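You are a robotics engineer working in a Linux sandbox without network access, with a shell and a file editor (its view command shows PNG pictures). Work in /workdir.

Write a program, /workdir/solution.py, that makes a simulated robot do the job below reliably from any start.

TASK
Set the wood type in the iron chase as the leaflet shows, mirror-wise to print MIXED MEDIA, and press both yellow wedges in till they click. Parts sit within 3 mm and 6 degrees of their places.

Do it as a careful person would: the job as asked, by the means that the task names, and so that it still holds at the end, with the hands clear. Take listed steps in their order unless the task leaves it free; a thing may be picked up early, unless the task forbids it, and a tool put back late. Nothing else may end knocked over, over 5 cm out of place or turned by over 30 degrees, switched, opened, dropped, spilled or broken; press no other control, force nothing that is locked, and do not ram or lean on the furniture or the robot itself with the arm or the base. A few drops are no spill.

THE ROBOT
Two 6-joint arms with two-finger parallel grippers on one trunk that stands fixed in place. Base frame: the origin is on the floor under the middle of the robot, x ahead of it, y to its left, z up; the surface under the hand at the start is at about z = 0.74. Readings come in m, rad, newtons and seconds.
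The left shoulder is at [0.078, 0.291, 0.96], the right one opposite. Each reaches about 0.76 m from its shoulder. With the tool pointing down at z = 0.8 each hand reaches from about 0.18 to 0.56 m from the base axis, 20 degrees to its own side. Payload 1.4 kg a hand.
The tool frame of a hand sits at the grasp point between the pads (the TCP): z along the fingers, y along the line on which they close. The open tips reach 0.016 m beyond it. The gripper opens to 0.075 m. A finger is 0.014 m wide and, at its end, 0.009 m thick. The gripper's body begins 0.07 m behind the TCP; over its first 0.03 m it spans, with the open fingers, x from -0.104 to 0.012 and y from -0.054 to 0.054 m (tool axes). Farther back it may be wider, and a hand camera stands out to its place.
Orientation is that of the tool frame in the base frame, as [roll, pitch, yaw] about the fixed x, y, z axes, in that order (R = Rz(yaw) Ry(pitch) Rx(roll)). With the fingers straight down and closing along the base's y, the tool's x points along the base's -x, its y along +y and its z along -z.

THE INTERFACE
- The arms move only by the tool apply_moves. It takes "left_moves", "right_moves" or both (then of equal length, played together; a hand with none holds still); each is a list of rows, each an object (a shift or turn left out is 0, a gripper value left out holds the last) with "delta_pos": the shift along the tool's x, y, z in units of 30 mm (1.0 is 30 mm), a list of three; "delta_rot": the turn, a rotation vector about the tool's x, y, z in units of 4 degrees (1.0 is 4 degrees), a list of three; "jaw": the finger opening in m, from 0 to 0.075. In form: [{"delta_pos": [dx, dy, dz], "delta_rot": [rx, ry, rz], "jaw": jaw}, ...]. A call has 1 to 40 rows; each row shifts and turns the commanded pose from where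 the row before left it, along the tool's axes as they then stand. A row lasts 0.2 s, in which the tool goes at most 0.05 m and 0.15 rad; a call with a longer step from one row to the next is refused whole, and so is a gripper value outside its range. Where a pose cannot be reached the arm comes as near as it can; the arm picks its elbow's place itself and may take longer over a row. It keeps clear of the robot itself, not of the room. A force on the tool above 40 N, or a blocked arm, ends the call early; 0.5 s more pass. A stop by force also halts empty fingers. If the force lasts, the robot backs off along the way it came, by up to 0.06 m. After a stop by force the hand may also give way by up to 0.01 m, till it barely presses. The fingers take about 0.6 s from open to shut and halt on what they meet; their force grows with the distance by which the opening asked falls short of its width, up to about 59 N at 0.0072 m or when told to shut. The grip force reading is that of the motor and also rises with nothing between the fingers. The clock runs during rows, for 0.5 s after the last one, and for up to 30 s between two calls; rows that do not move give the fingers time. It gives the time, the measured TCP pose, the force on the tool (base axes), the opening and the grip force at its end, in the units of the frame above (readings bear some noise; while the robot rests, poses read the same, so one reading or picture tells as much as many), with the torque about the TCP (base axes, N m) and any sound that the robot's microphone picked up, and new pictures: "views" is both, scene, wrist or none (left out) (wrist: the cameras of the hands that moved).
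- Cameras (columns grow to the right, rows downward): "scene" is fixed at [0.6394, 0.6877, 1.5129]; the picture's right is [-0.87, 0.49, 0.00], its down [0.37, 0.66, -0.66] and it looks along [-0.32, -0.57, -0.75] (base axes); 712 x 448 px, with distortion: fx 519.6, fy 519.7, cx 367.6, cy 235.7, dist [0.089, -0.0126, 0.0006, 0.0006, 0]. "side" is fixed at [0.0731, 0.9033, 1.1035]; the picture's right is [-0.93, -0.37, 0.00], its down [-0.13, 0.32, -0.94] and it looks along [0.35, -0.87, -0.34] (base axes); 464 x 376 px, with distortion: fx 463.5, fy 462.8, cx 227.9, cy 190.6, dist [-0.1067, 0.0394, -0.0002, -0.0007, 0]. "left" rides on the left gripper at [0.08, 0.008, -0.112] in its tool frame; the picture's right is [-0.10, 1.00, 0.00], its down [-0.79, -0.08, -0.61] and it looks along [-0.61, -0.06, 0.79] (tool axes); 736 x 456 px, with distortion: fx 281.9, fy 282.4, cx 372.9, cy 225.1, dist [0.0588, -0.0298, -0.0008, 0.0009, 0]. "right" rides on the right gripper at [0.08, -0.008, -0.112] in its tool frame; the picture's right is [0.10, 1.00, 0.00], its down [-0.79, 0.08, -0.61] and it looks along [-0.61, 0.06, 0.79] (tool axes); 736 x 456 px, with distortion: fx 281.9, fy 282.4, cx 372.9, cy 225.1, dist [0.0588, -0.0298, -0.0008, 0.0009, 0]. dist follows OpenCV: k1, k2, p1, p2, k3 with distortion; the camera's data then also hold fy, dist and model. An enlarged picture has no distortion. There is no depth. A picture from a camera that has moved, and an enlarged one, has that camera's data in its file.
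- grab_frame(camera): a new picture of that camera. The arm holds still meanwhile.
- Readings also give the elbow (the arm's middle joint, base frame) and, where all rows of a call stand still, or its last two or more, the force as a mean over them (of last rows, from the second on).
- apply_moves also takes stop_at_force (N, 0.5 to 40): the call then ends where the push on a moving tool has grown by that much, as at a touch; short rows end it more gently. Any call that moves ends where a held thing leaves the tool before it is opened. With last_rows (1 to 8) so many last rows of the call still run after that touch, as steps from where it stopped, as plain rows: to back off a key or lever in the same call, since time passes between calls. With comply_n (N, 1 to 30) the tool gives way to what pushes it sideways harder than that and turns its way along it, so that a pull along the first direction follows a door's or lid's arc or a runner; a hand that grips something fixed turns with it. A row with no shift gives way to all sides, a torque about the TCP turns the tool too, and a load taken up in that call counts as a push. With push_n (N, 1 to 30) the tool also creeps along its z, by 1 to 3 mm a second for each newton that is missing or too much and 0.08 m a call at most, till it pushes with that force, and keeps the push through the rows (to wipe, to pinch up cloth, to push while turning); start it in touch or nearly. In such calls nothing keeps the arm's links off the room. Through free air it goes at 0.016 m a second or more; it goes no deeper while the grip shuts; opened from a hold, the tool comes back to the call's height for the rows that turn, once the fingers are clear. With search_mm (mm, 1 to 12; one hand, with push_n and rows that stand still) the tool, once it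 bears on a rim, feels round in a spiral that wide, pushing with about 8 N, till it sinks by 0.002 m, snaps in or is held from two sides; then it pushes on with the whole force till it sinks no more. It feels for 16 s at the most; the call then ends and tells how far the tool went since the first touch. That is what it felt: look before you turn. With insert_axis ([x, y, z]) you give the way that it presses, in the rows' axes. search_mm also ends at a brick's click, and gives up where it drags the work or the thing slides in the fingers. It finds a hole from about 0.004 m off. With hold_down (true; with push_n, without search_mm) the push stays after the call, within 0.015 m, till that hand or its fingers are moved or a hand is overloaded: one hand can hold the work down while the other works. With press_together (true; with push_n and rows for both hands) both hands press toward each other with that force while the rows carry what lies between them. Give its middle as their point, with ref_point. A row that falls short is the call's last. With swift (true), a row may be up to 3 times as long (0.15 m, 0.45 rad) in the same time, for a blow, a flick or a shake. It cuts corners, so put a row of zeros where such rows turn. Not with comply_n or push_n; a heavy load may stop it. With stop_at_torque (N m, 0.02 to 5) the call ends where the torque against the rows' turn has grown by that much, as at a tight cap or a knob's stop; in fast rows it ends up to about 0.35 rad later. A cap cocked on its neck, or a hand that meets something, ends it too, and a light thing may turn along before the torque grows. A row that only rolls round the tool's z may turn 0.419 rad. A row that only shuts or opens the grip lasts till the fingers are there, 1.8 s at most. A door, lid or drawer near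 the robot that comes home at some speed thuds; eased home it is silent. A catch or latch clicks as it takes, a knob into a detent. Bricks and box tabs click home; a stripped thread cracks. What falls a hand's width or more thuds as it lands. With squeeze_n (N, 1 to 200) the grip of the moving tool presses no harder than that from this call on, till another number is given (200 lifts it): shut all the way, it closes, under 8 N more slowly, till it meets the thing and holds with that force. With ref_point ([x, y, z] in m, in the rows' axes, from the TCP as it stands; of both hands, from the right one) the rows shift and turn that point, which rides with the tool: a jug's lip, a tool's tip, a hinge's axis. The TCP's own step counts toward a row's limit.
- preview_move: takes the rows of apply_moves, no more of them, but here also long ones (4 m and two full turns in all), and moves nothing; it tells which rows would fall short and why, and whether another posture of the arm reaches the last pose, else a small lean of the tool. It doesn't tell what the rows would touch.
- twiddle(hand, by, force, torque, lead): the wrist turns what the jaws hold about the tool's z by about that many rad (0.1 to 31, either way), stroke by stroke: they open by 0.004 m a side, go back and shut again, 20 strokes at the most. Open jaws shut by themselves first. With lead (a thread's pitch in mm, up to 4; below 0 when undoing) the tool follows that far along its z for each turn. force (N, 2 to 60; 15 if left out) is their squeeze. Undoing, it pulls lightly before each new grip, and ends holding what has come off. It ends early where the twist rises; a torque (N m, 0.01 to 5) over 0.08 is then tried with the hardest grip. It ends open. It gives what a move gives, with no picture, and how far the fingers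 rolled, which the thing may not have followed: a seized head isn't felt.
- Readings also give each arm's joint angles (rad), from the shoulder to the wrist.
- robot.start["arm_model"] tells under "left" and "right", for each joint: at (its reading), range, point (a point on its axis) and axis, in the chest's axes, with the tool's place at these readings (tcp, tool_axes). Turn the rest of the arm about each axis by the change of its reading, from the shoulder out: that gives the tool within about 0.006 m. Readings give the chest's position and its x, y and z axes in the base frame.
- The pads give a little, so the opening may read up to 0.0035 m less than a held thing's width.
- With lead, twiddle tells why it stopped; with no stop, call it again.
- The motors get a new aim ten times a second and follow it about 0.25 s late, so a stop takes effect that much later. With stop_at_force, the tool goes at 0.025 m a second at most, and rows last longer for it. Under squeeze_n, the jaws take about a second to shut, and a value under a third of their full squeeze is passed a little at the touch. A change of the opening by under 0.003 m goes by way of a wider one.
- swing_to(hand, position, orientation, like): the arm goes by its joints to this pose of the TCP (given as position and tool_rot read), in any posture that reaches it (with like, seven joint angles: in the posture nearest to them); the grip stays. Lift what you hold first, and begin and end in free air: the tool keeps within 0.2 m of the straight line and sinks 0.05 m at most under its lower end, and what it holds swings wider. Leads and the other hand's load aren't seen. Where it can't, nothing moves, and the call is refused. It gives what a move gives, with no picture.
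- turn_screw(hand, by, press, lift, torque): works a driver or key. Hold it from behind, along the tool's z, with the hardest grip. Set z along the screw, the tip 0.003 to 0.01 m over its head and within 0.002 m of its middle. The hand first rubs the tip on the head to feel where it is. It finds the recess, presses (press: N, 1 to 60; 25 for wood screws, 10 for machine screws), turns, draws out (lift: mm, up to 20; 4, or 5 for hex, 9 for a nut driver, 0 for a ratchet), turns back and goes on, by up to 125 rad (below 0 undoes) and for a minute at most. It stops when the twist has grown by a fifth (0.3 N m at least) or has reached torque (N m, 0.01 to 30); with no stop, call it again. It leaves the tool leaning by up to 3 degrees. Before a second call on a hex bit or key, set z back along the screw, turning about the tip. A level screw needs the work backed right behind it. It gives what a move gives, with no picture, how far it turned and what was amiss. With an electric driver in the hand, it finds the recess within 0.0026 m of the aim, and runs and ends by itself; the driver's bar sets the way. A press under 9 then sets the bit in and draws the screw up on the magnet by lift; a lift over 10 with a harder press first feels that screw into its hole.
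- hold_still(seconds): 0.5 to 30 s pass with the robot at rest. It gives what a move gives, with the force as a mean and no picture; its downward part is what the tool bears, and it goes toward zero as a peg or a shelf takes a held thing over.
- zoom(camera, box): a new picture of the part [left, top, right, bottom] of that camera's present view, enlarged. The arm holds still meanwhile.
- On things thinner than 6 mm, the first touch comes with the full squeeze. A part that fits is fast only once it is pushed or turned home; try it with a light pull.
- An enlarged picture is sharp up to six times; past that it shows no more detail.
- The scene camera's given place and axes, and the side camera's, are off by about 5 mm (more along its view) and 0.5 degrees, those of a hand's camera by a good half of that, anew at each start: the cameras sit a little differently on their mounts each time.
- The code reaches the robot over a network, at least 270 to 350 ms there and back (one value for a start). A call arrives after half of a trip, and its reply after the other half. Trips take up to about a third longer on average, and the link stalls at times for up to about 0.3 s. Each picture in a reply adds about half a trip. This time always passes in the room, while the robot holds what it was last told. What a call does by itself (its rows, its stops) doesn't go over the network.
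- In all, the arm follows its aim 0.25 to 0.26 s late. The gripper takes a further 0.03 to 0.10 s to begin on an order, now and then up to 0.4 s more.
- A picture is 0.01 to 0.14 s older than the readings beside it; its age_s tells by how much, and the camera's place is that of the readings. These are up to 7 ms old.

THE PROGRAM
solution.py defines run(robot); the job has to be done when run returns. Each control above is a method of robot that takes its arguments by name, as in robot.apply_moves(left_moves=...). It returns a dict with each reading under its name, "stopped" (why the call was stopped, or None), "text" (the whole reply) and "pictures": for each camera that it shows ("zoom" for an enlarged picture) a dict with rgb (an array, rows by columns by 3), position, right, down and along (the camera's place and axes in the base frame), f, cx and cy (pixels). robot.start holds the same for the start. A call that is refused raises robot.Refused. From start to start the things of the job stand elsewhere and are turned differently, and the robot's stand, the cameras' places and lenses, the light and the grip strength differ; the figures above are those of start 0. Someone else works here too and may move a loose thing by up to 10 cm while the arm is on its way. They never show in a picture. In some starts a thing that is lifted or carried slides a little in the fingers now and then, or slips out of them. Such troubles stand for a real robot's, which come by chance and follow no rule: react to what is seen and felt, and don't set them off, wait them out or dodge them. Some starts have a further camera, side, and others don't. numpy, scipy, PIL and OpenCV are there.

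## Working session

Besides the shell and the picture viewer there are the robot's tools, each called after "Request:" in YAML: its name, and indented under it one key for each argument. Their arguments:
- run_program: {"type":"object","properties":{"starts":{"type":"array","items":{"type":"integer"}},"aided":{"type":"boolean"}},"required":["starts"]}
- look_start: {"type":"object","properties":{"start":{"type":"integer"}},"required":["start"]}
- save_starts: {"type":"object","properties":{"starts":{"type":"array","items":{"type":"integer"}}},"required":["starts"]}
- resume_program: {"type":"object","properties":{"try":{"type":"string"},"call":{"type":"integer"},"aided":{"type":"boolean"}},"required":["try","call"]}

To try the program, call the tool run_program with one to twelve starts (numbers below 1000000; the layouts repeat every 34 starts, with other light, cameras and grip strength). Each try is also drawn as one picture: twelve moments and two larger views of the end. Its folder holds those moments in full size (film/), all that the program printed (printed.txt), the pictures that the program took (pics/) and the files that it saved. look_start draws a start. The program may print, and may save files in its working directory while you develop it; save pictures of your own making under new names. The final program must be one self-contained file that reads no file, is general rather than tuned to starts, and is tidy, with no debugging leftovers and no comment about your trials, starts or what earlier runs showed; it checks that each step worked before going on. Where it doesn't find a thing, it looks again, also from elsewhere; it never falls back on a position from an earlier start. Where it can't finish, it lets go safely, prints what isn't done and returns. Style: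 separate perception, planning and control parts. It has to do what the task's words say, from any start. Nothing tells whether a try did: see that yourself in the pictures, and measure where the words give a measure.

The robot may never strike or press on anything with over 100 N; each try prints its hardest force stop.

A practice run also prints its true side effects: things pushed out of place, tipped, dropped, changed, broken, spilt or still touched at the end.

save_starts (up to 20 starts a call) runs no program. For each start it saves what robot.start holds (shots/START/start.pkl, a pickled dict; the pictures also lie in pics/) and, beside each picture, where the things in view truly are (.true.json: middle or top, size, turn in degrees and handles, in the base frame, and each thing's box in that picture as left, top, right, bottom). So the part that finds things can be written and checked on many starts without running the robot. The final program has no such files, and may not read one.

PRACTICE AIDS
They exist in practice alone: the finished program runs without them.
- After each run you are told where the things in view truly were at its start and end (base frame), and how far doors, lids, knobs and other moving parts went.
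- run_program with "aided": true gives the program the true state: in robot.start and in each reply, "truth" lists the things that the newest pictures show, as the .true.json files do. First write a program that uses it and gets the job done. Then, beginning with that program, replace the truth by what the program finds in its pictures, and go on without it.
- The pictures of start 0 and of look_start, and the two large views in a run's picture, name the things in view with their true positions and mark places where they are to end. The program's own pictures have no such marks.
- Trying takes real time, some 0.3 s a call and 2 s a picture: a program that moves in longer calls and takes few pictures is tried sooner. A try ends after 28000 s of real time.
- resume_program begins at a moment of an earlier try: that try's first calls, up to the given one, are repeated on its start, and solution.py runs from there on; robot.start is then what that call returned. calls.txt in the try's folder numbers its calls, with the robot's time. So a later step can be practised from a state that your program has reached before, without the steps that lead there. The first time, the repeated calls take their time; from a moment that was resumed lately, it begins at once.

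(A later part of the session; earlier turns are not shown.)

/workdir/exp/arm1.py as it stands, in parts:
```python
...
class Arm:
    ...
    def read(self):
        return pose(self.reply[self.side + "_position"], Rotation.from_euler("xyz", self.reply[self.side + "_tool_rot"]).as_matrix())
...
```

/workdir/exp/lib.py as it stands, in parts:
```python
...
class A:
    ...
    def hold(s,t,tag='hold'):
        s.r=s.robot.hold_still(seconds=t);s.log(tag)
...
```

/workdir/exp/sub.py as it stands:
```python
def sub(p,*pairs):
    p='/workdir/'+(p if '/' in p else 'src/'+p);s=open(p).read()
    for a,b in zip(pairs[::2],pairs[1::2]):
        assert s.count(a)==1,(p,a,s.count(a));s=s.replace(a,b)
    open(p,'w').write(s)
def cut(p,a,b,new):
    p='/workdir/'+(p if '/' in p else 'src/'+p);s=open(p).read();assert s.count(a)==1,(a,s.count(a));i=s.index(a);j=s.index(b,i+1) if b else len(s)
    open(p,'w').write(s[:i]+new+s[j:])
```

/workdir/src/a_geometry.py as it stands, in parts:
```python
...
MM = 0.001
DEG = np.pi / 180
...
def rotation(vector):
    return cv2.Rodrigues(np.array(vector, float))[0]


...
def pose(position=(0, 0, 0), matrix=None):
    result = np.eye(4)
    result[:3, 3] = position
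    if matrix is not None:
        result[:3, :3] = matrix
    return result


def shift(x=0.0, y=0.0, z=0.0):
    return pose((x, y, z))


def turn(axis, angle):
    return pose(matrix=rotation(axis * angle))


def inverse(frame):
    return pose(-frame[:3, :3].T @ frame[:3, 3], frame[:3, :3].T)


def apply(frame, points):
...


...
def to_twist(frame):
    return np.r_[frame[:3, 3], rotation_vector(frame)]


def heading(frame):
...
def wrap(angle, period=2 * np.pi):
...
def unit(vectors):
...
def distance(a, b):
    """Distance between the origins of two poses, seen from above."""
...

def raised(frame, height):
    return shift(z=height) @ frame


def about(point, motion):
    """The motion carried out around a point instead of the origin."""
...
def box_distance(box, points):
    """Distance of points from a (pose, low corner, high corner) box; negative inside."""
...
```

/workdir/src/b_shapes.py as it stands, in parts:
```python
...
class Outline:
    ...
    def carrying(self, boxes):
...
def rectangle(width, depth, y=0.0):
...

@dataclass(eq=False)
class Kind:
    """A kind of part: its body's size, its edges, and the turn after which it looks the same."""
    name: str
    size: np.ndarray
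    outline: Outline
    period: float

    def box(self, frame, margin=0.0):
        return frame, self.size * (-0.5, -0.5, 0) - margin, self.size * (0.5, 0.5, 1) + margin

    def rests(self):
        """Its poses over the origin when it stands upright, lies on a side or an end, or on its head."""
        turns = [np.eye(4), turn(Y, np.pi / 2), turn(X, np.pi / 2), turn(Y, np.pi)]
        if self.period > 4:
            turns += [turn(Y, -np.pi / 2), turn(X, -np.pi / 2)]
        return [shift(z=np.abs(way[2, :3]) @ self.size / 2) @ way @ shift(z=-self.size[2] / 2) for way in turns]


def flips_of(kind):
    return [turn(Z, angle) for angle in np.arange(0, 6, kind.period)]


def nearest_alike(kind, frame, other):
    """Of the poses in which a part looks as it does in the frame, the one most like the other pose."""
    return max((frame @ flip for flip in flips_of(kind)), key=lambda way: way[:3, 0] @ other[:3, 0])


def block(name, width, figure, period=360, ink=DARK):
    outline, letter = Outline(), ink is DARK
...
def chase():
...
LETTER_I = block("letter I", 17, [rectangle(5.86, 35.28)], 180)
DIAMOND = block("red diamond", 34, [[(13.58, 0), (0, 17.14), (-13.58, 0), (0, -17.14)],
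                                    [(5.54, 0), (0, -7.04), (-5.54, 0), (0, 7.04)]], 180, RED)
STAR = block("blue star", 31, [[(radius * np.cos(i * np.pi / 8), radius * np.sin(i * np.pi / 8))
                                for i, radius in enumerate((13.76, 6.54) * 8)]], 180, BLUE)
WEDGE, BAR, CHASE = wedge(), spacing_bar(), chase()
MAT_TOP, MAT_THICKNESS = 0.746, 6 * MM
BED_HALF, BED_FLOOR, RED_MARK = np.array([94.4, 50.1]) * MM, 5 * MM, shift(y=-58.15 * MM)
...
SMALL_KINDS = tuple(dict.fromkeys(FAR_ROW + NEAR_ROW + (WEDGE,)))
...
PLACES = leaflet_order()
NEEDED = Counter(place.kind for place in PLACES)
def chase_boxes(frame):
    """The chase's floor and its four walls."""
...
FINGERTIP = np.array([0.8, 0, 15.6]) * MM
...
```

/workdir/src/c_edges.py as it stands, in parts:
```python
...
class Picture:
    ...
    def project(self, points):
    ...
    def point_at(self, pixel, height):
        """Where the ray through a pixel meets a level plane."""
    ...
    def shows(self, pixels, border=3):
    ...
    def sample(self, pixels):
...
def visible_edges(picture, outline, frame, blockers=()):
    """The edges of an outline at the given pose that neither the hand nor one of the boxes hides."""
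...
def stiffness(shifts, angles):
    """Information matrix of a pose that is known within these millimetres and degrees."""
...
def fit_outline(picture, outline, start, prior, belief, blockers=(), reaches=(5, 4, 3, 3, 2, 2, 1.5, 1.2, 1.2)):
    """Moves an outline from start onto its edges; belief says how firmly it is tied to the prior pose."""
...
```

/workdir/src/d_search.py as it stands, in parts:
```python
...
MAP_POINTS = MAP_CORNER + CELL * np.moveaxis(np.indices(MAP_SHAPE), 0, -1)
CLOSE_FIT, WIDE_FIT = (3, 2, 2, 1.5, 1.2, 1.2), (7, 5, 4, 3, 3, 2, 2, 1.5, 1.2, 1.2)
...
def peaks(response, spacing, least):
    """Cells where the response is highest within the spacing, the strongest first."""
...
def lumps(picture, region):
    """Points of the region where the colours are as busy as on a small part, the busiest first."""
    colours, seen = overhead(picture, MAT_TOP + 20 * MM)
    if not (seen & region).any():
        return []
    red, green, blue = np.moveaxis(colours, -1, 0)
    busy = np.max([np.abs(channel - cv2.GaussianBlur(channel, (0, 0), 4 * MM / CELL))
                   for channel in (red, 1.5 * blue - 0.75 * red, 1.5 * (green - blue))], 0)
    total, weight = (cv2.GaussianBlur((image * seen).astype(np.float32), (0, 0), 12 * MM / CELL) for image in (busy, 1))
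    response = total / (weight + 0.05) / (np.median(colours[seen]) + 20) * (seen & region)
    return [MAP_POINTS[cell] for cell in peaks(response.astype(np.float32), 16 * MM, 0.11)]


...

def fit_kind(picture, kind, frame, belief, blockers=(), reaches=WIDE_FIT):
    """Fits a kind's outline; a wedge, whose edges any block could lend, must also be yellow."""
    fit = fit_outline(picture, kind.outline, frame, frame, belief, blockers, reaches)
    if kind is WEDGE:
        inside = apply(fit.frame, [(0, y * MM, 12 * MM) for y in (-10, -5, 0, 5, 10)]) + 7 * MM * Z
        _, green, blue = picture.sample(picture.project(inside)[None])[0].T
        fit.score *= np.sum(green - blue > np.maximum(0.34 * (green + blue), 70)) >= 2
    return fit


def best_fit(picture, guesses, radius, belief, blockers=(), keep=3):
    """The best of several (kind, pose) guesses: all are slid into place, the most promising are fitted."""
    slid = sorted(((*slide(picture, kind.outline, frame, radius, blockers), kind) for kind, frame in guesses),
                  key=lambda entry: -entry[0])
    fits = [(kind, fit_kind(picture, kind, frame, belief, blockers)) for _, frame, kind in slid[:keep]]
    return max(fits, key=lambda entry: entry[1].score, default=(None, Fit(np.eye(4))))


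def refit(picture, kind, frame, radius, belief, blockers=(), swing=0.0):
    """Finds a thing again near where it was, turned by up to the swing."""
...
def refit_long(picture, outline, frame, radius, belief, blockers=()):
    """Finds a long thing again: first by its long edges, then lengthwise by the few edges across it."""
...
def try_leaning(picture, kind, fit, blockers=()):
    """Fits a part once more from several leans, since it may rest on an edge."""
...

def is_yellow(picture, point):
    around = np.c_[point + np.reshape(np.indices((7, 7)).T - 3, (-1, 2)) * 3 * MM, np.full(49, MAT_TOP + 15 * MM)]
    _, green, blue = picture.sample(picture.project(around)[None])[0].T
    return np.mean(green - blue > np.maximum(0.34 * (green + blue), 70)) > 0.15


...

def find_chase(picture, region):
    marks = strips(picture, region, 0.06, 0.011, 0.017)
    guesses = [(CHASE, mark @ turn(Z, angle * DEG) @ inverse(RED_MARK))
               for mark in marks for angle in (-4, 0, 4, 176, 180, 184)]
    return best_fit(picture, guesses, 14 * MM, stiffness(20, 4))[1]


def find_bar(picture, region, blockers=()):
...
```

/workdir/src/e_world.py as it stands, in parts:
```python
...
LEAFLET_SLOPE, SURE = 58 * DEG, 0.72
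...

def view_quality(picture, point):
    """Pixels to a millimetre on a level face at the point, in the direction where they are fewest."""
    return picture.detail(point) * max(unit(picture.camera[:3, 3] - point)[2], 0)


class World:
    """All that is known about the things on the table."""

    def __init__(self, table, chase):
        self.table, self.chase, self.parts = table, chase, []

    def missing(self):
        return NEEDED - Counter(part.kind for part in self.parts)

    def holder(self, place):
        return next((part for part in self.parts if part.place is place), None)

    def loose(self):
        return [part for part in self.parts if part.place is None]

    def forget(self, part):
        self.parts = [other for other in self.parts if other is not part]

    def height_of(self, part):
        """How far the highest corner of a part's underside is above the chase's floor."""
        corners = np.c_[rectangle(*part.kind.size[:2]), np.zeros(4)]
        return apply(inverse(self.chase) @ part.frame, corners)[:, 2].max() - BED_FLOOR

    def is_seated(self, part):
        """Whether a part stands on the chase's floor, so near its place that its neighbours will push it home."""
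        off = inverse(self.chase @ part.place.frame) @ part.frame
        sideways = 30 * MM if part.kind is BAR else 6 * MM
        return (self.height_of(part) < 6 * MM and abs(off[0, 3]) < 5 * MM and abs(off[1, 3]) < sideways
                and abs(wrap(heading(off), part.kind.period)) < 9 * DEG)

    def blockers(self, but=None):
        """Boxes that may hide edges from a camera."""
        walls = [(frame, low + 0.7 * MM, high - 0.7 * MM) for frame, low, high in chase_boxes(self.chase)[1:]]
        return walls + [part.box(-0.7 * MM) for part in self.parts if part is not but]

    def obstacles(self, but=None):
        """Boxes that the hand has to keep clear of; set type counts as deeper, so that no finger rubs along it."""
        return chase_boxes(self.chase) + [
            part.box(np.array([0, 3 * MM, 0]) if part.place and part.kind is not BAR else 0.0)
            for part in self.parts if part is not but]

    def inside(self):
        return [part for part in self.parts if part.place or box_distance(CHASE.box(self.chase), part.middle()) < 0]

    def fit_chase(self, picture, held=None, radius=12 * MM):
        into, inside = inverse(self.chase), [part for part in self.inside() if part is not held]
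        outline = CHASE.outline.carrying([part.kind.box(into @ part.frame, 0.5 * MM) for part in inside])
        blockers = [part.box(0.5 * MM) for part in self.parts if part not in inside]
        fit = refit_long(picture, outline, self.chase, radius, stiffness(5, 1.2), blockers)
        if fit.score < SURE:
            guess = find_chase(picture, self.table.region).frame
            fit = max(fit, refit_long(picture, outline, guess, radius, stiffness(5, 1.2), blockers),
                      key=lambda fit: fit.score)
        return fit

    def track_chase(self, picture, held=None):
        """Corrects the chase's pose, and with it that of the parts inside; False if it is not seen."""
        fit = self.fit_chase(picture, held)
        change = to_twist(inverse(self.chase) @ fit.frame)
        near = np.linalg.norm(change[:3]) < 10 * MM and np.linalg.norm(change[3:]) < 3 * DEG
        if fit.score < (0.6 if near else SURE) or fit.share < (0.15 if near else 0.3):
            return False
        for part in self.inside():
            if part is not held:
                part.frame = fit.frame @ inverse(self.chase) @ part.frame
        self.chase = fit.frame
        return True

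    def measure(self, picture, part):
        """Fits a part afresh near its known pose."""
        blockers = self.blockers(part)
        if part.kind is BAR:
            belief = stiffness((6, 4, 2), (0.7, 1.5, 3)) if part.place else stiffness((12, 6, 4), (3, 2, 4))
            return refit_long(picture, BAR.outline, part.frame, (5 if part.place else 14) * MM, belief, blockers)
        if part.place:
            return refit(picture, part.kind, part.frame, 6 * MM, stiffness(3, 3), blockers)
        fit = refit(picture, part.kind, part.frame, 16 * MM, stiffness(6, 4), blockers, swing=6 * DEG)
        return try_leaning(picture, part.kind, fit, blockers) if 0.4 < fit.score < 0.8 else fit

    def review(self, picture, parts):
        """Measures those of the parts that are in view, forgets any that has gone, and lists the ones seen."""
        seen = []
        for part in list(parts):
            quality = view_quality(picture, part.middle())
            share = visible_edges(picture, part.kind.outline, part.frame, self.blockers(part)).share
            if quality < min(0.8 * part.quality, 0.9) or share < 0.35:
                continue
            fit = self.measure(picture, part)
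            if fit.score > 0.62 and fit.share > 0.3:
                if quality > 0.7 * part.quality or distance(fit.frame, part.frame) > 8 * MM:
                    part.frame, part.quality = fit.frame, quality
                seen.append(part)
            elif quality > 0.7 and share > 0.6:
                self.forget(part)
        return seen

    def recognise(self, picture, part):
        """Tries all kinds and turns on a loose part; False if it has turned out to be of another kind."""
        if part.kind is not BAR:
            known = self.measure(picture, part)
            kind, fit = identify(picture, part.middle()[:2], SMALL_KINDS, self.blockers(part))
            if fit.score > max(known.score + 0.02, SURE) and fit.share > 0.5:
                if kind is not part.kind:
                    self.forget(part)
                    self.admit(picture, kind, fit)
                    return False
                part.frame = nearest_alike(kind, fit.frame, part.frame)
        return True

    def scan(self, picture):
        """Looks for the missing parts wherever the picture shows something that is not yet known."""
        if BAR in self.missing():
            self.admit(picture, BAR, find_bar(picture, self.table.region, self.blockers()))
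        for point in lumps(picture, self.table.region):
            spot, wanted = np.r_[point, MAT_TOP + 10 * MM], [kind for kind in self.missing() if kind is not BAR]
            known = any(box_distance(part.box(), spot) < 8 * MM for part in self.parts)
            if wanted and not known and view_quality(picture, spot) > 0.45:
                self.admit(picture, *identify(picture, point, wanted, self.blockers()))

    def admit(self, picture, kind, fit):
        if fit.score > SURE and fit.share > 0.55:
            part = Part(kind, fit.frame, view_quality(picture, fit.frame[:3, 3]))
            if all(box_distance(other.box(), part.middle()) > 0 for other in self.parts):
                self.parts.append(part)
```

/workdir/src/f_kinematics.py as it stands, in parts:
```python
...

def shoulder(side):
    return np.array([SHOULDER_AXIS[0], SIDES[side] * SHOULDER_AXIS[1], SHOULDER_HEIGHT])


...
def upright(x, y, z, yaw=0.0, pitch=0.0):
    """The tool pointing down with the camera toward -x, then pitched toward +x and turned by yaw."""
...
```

```bash
cd /workdir; export OMP_NUM_THREADS=1 OPENBLAS_NUM_THREADS=1; cp -r src /tmp/src_v1; python3 - <<'E'
exec(open('/workdir/exp/sub.py').read())
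sub('b_shapes.py','[[(13.58, 0), (0, 17.14), (-13.58, 0), (0, -17.14)],','[[(13.72, 0), (0, 17.31), (-13.72, 0), (0, -17.31)],','(13.76, 6.54)','(14.1, 6.6)',
'''    def rests(self):
''','''    def points(self):
        """Points along the edges of its body."""
        along = np.linspace(-0.5, 0.5, 3 + int(self.size[0] / 0.03))
        return np.array(list(itertools.product(along, (-0.5, 0, 0.5), (0, 1)))) * self.size

    def rests(self):
''',
'Points along the edges of its body','Points on the top and the underside of its body')
sub('a_geometry.py','''def raised(''','''def mismatch(a, b):
    """How far two poses are apart, as the larger of the shift and of the turn's effect at a finger's length."""
    change = to_twist(inverse(a) @ b)
    return max(np.linalg.norm(change[:3]), 0.06 * np.linalg.norm(change[3:]))


def raised(''')
cut('d_search.py','def fit_kind(','def best_fit(','''def is_yellow(colours):
    _, green, blue = colours.T
    return green - blue > np.maximum(0.34 * (green + blue), 70)


def top_colours(picture, kind, frame):
    """Colours at the visible points of the inner part of that face of a part which points up."""
    points = np.array(list(itertools.product(np.linspace(-0.3, 0.3, 5), repeat=3)))
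    up = np.abs(frame[2, :3]).argmax()
    points[:, up] = 0.5 * np.sign(frame[2, up])
    pixels = picture.project(apply(frame, (points + (0, 0, 0.5)) * kind.size))
    return picture.sample(pixels[None])[0][picture.shows(pixels)]


def fit_kind(picture, kind, frame, belief, blockers=(), reaches=WIDE_FIT):
    """Fits a kind's outline.  Since any block could lend the edges, a wedge must also be yellow on
    top, and a fallen block plain."""
    fit = fit_outline(picture, kind.outline, frame, frame, belief, blockers, reaches)
    if kind is WEDGE or fit.frame[2, 2] < 0.3:
        colours = top_colours(picture, kind, fit.frame)
        if len(colours) < 20:
            fit.score = 0.0
        elif kind is WEDGE:
            fit.score *= is_yellow(colours).mean() > 0.5
        else:
            fit.score *= colours[:, 0].std() < 0.2 * colours[:, 0].mean()
    return fit


''')
cut('d_search.py','def is_yellow(picture, point)','def find_chase(','''def guesses_at(picture, point, kind, rests, floors):
    """Poses of a kind, resting in these ways at these heights, in which its top appears where the point does."""
    for rest, floor in itertools.product(rests, floors):
        top = picture.point_at(picture.project(point), floor + np.abs(rest[2, :3]) @ kind.size)
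        for angle in np.arange(0, (kind.period if abs(rest[2, 2]) > 0.9 else 2 * np.pi) - 0.01, 15 * DEG):
            yield kind, shift(*top[:2], floor) @ turn(Z, angle) @ rest


def identify(picture, point, kinds, floors, blockers=()):
    """Which of the kinds is near the point, and how: a wedge in any way, a block only upright."""
    around = point + np.c_[np.reshape(np.indices((7, 7)).T - 3, (-1, 2)) * 3 * MM, np.full(49, -5 * MM)]
    yellow = is_yellow(picture.sample(picture.project(around)[None])[0]).mean() > 0.15
    guesses = [guess for kind in kinds if (kind is WEDGE) == yellow
               for guess in guesses_at(picture, point, kind, kind.rests()[:4 if yellow else 1], floors)]
    kind, fit = best_fit(picture, guesses, 14 * MM, stiffness(6, 6), blockers, keep=3 + len(floors) + 2 * yellow)
    return kind, try_leaning(picture, kind, fit, blockers) if 0.45 < fit.score < 0.8 else fit


def shows_figure(picture, kind, frame):
    return unit(picture.camera[:3, 3] - apply(frame, kind.size * Z)) @ frame[:3, 2] > 0.2


def identify_fallen(picture, point, kind, floors, blockers=()):
    """How a block of this kind lies near the point if it has fallen over: first its box, then its figure's side."""
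    guesses = list(guesses_at(picture, point, kind, kind.rests()[1:4], floors))
    box = best_fit(picture, guesses, 16 * MM, stiffness(5, 5), blockers, keep=8)[1]
    halves = [about(kind.size * (0, 0, 0.5), turn(axis, np.pi)) for axis in (X, Y, Z)]
    fits = [fit_kind(picture, kind, box.frame @ half, stiffness(4, 4), blockers) for half in halves if box.score > 0.5]
    return max([box] + fits, key=lambda fit: fit.score + 0.1 * shows_figure(picture, kind, fit.frame))


def squared_up(hold, kind):
    """A part's pose in the tool's frame once the pads have centred it and turned it square to them."""
    middle, across = kind.size * (0, 0, 0.5), hold[:3, np.abs(hold[1, :3]).argmax()]
    skew = np.cross(across * np.sign(across[1]), Y)
    squaring = rotation(unit(skew) * np.arcsin(np.linalg.norm(skew)))
    return pose(apply(hold, middle) * (1, 0, 1), squaring @ hold[:3, :3]) @ pose(-middle)


def fit_held(picture, kind, tool, hold, blockers=()):
    """Fits a part between the pads, where it can only have slid along them or rolled between them."""
    across = np.abs(hold[1, :3]) > 0.7
    belief = stiffness(np.where(across, 1, 4), np.where(across, 1.5 if kind is BAR else 5, 1.5))
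    best = unmoved = fit_kind(picture, kind, tool @ hold, belief, blockers)
    for roll, drop in itertools.product((0, -8, 8, -20, 20, -35, 35), (0, 5)):
        if best.score < 0.75:
            start = tool @ about(FINGERTIP - 4 * MM * Z, turn(Y, roll * DEG)) @ shift(z=drop * MM) @ hold
            best = max(best, refit(picture, kind, start, 6 * MM, belief, blockers), key=lambda fit: fit.score)
    return best if best.score > max(unmoved.score + 0.08, 0.68) else unmoved


''')
cut('e_world.py','@dataclass(eq=False)\nclass Part','def view_quality','''@dataclass(eq=False)
class Part:
    """A part, where it was last seen and how well, the place that it has taken, and grips that failed on it."""
    kind: Kind
    frame: np.ndarray
    quality: float = 0.0
    place: Place = None
    failed_grips: list = field(default_factory=list)

    def middle(self):
        return apply(self.frame, self.kind.size * (0, 0, 0.5))

    def box(self, margin=0.0):
        return self.kind.box(self.frame, margin)

    def stance(self):
        """The frame under the part that is turned as the part is, but for quarter turns that bring z up."""
        up = np.abs(self.frame[2, :3]).argmax()
        z_axis = np.eye(3)[up] * np.sign(self.frame[2, up])
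        y_axis = X if up == 1 else Y
        way = pose(matrix=np.c_[np.cross(y_axis, z_axis), y_axis, z_axis])
        size = np.abs(way[:3, :3]).T @ self.kind.size
        return shift(z=self.kind.size[2] / 2) @ way @ shift(z=-size[2] / 2), size

    def has_fallen(self):
        return self.stance()[0][2, 2] < 0.5


''')
cut('e_world.py','class World:',None,'''class World:
    """All that is known about the things on the table."""

    def __init__(self, table, chase):
        self.table, self.chase, self.parts = table, chase, []

    # ---- what is where ----

    def missing(self):
        return NEEDED - Counter(part.kind for part in self.parts)

    def holder(self, place):
        return next((part for part in self.parts if part.place is place), None)

    def loose(self):
        return [part for part in self.parts if part.place is None]

    def forget(self, part):
        self.parts = [other for other in self.parts if other is not part]

    def beside_chase(self, point):
        """How far a point is from the chase, seen from above; negative over it."""
        return (np.abs(apply(inverse(self.chase), point)[:2]) - CHASE.size[:2] / 2).max()

    def inside(self):
        return [part for part in self.parts if self.beside_chase(part.middle()) < 0]

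    def floors(self, point):
        """The heights at which a part near the point may rest."""
        if self.beside_chase(point) > 10 * MM:
            return [MAT_TOP - MM]
        return self.chase[2, 3] + np.array([BED_FLOOR, CHASE.size[2], 28 * MM])

    def offset(self, part, place):
        return inverse(self.chase @ place.frame) @ part.frame

    def is_seated(self, part, place, highest=6 * MM):
        """Whether a part is down in the chase, so near the place that its neighbours will push it home."""
        off = self.offset(part, place)
        underside = apply(off, np.c_[rectangle(*part.kind.size[:2]), np.zeros(4)])
        return (part.kind is place.kind and underside[:, 2].max() < highest + (part.kind is WEDGE) * 2 * MM
                and -9 * MM < off[0, 3] < 5 * MM and abs(off[1, 3]) < (30 if part.kind is BAR else 6) * MM
                and off[2, 2] > 0.9 and abs(wrap(heading(off), part.kind.period)) < 9 * DEG)

    def neighbour(self, place, step):
        """The part that is set one place before (-1) or after (1) this one in its row, or None."""
        row = [None] + [other for other in PLACES if other.row == place.row] + [None]
        beside = row[row.index(place) + step]
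        return beside and self.holder(beside)

    def lag(self, place):
        """By how much the row before a place falls short of being closed up."""
        before = self.neighbour(place, -1)
        return max(-self.offset(before, before.place)[0, 3], 0.0) if before else 0.0

    def bar_gap(self, bar):
        """The widest gap between the bar and where it lies when it bears on a closed-up far row."""
        return -apply(self.offset(bar, bar.place), [(-0.09, 0, 0), (0.09, 0, 0)])[:, 1].min()

    def blockers(self, but=None):
        """Boxes that may hide edges from a camera."""
        walls = [(frame, low + 0.7 * MM, high - 0.7 * MM) for frame, low, high in chase_boxes(self.chase)[1:]]
        return walls + [part.box(-0.7 * MM) for part in self.parts if part is not but]

    def obstacles(self, but=None):
        """Boxes that the hand has to keep clear of; set type counts as deeper, so that no finger rubs along it."""
        return chase_boxes(self.chase) + [
            part.box(np.array([0, 3 * MM, 0]) if part.place and part.kind is not BAR else 0.0)
            for part in self.parts if part is not but]

    # ---- learning from pictures ----

    def fit_chase(self, picture, held=None, radius=12 * MM):
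        into, inside = inverse(self.chase), [part for part in self.inside() if part is not held]
        outline = CHASE.outline.carrying([part.kind.box(into @ part.frame, 0.5 * MM) for part in inside])
        blockers = [part.box(0.5 * MM) for part in self.parts if part not in inside]
        fit = refit_long(picture, outline, self.chase, radius, stiffness(5, 1.2), blockers)
        if fit.score < SURE:
            guess = find_chase(picture, self.table.region).frame
            fit = max(fit, refit_long(picture, outline, guess, radius, stiffness(5, 1.2), blockers),
                      key=lambda fit: fit.score)
        return fit

    def track_chase(self, picture, held=None):
        """Corrects the chase's pose, and with it that of the parts inside; False if it is not seen."""
        fit = self.fit_chase(picture, held)
        change = to_twist(inverse(self.chase) @ fit.frame)
        near = np.linalg.norm(change[:3]) < 10 * MM and np.linalg.norm(change[3:]) < 3 * DEG
        if fit.score < (0.6 if near else SURE) or fit.share < (0.15 if near else 0.3):
            return False
        for part in self.inside():
            if part is not held:
                part.frame = fit.frame @ inverse(self.chase) @ part.frame
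        self.chase = fit.frame
        return True

    def measure(self, picture, part):
        """Fits a part afresh near its known pose."""
        blockers = self.blockers(part)
        if part.kind is BAR:
            belief = stiffness((6, 4, 2), (0.7, 1.5, 3)) if part.place else stiffness((12, 6, 4), (3, 2, 4))
            return refit_long(picture, BAR.outline, part.frame, (5 if part.place else 14) * MM, belief, blockers)
        if part.place:
            fit = refit(picture, part.kind, part.frame, 6 * MM, stiffness(3, 3), blockers)
            if fit.score > SURE:
                return fit
        fit = refit(picture, part.kind, part.frame, 16 * MM, stiffness(6, 4), blockers, swing=6 * DEG)
        return try_leaning(picture, part.kind, fit, blockers) if 0.4 < fit.score < 0.8 else fit

    def review(self, picture, parts):
        """Measures those of the parts that are in view and lists the ones seen.

        A loose part that is missed is forgotten at once, a set one when it is missed again.
        """
        seen = []
        for part in list(parts):
            quality = view_quality(picture, part.middle())
            share = visible_edges(picture, part.kind.outline, part.frame, self.blockers(part)).share
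            if quality < min(0.8 * part.quality, 0.9) or share < 0.35:
                continue
            fit = self.measure(picture, part)
            if fit.score > 0.62 and fit.share > 0.3:
                if quality > 0.7 * part.quality or distance(fit.frame, part.frame) > 8 * MM:
                    part.frame, part.quality = fit.frame, quality
                seen.append(part)
            elif quality > 0.7 and share > 0.6:
                if not part.place or not part.quality:
                    self.forget(part)
                part.quality = 0.0
        return seen

    def review_type(self, picture):
        """Settles, by a picture in which the chase has been tracked, which parts are in their places."""
        for part in self.review(picture, self.inside()[::-1]):
            part.place = next((place for place in PLACES
                               if self.is_seated(part, place) and self.holder(place) in (None, part)), None)
        for place in PLACES:
            if place.kind in self.missing() and not self.holder(place):
                part = Part(place.kind, self.chase @ place.frame, place=place)
                fit = self.measure(picture, part)
                if self.is_seated(Part(place.kind, fit.frame), place) and self.admit(picture, place.kind, fit, 0.35):
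                    self.parts[-1].place = place

    def observe(self, picture):
        """Takes in all that a picture from close by shows."""
        if visible_edges(picture, CHASE.outline, self.chase).share > 0.2 and self.track_chase(picture):
            self.review_type(picture)
        inside = self.inside()
        self.review(picture, [part for part in self.parts if part not in inside])
        self.scan(picture)

    def recognise(self, picture, part):
        """Tries all kinds and turns on a loose part; False if it has turned out to be of another kind."""
        if part.kind is BAR or part.place:
            return True
        known, blockers, point = self.measure(picture, part), self.blockers(part), part.middle() + 10 * MM * Z
        kind, fit = identify(picture, point, SMALL_KINDS, self.floors(point), blockers)
        if part.has_fallen() and part.kind is not WEDGE:
            if fit.score < SURE:
                kind, fit = part.kind, identify_fallen(picture, point, part.kind, self.floors(point), blockers)
            fit.score += 0.1 * (shows_figure(picture, kind, fit.frame) - shows_figure(picture, part.kind, known.frame)
                                * 1.0) - 0.03
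        if fit.score > max(known.score + 0.02, SURE) and fit.share > 0.5:
            if kind is not part.kind:
                self.forget(part)
                self.admit(picture, kind, fit)
                return False
            part.frame = nearest_alike(kind, fit.frame, part.frame)
        return True

    def scan(self, picture):
        """Looks for the missing parts wherever the picture shows something that is not yet known."""
        if BAR in self.missing():
            self.admit(picture, BAR, find_bar(picture, self.table.region, self.blockers()))
        for point in lumps(picture, self.table.region):
            wanted = [kind for kind in self.missing() if kind is not BAR]
            if wanted and self.is_new(point) and view_quality(picture, point) > 0.45:
                self.admit(picture, *identify(picture, point, wanted, self.floors(point), self.blockers()))

    def scan_fallen(self, picture):
        """Looks likewise for missing blocks that have fallen over."""
        for point in lumps(picture, self.table.region):
            wanted = [kind for kind in self.missing() if kind not in (BAR, WEDGE)]
            if wanted and self.is_new(point) and view_quality(picture, point) > 1.0:
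                fits = [identify_fallen(picture, point, kind, self.floors(point), self.blockers()) for kind in wanted]
                self.admit(picture, *max(zip(wanted, fits), key=lambda entry: entry[1].score))

    def is_new(self, point):
        return all(box_distance(part.box(), point - 10 * MM * Z) > 8 * MM for part in self.loose())

    def admit(self, picture, kind, fit, least_share=0.55):
        """Adds a well-fitted part if there is room for it; says whether it did."""
        if fit.score < SURE or fit.share < least_share:
            return False
        part = Part(kind, fit.frame, view_quality(picture, fit.frame[:3, 3]))
        free = all(box_distance(other.box(), part.middle()) > 0 for other in self.parts)
        if free:
            self.parts.append(part)
        return free
''')
sub('d_search.py','return [MAP_POINTS[cell] for cell in peaks(response.astype(np.float32), 16 * MM, 0.11)]','return [np.r_[MAP_POINTS[cell], MAT_TOP + 20 * MM] for cell in peaks(response.astype(np.float32), 16 * MM, 0.11)]')
sub('f_kinematics.py','''def shoulder(side):''','''@dataclass(eq=False)
class Linkage:
    """An arm as the planner sees it; offsets lead from the joints' readings to their true angles."""
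    side: str
    offsets: np.ndarray


def shoulder(side):''')
E
```

```text
(no output)
```

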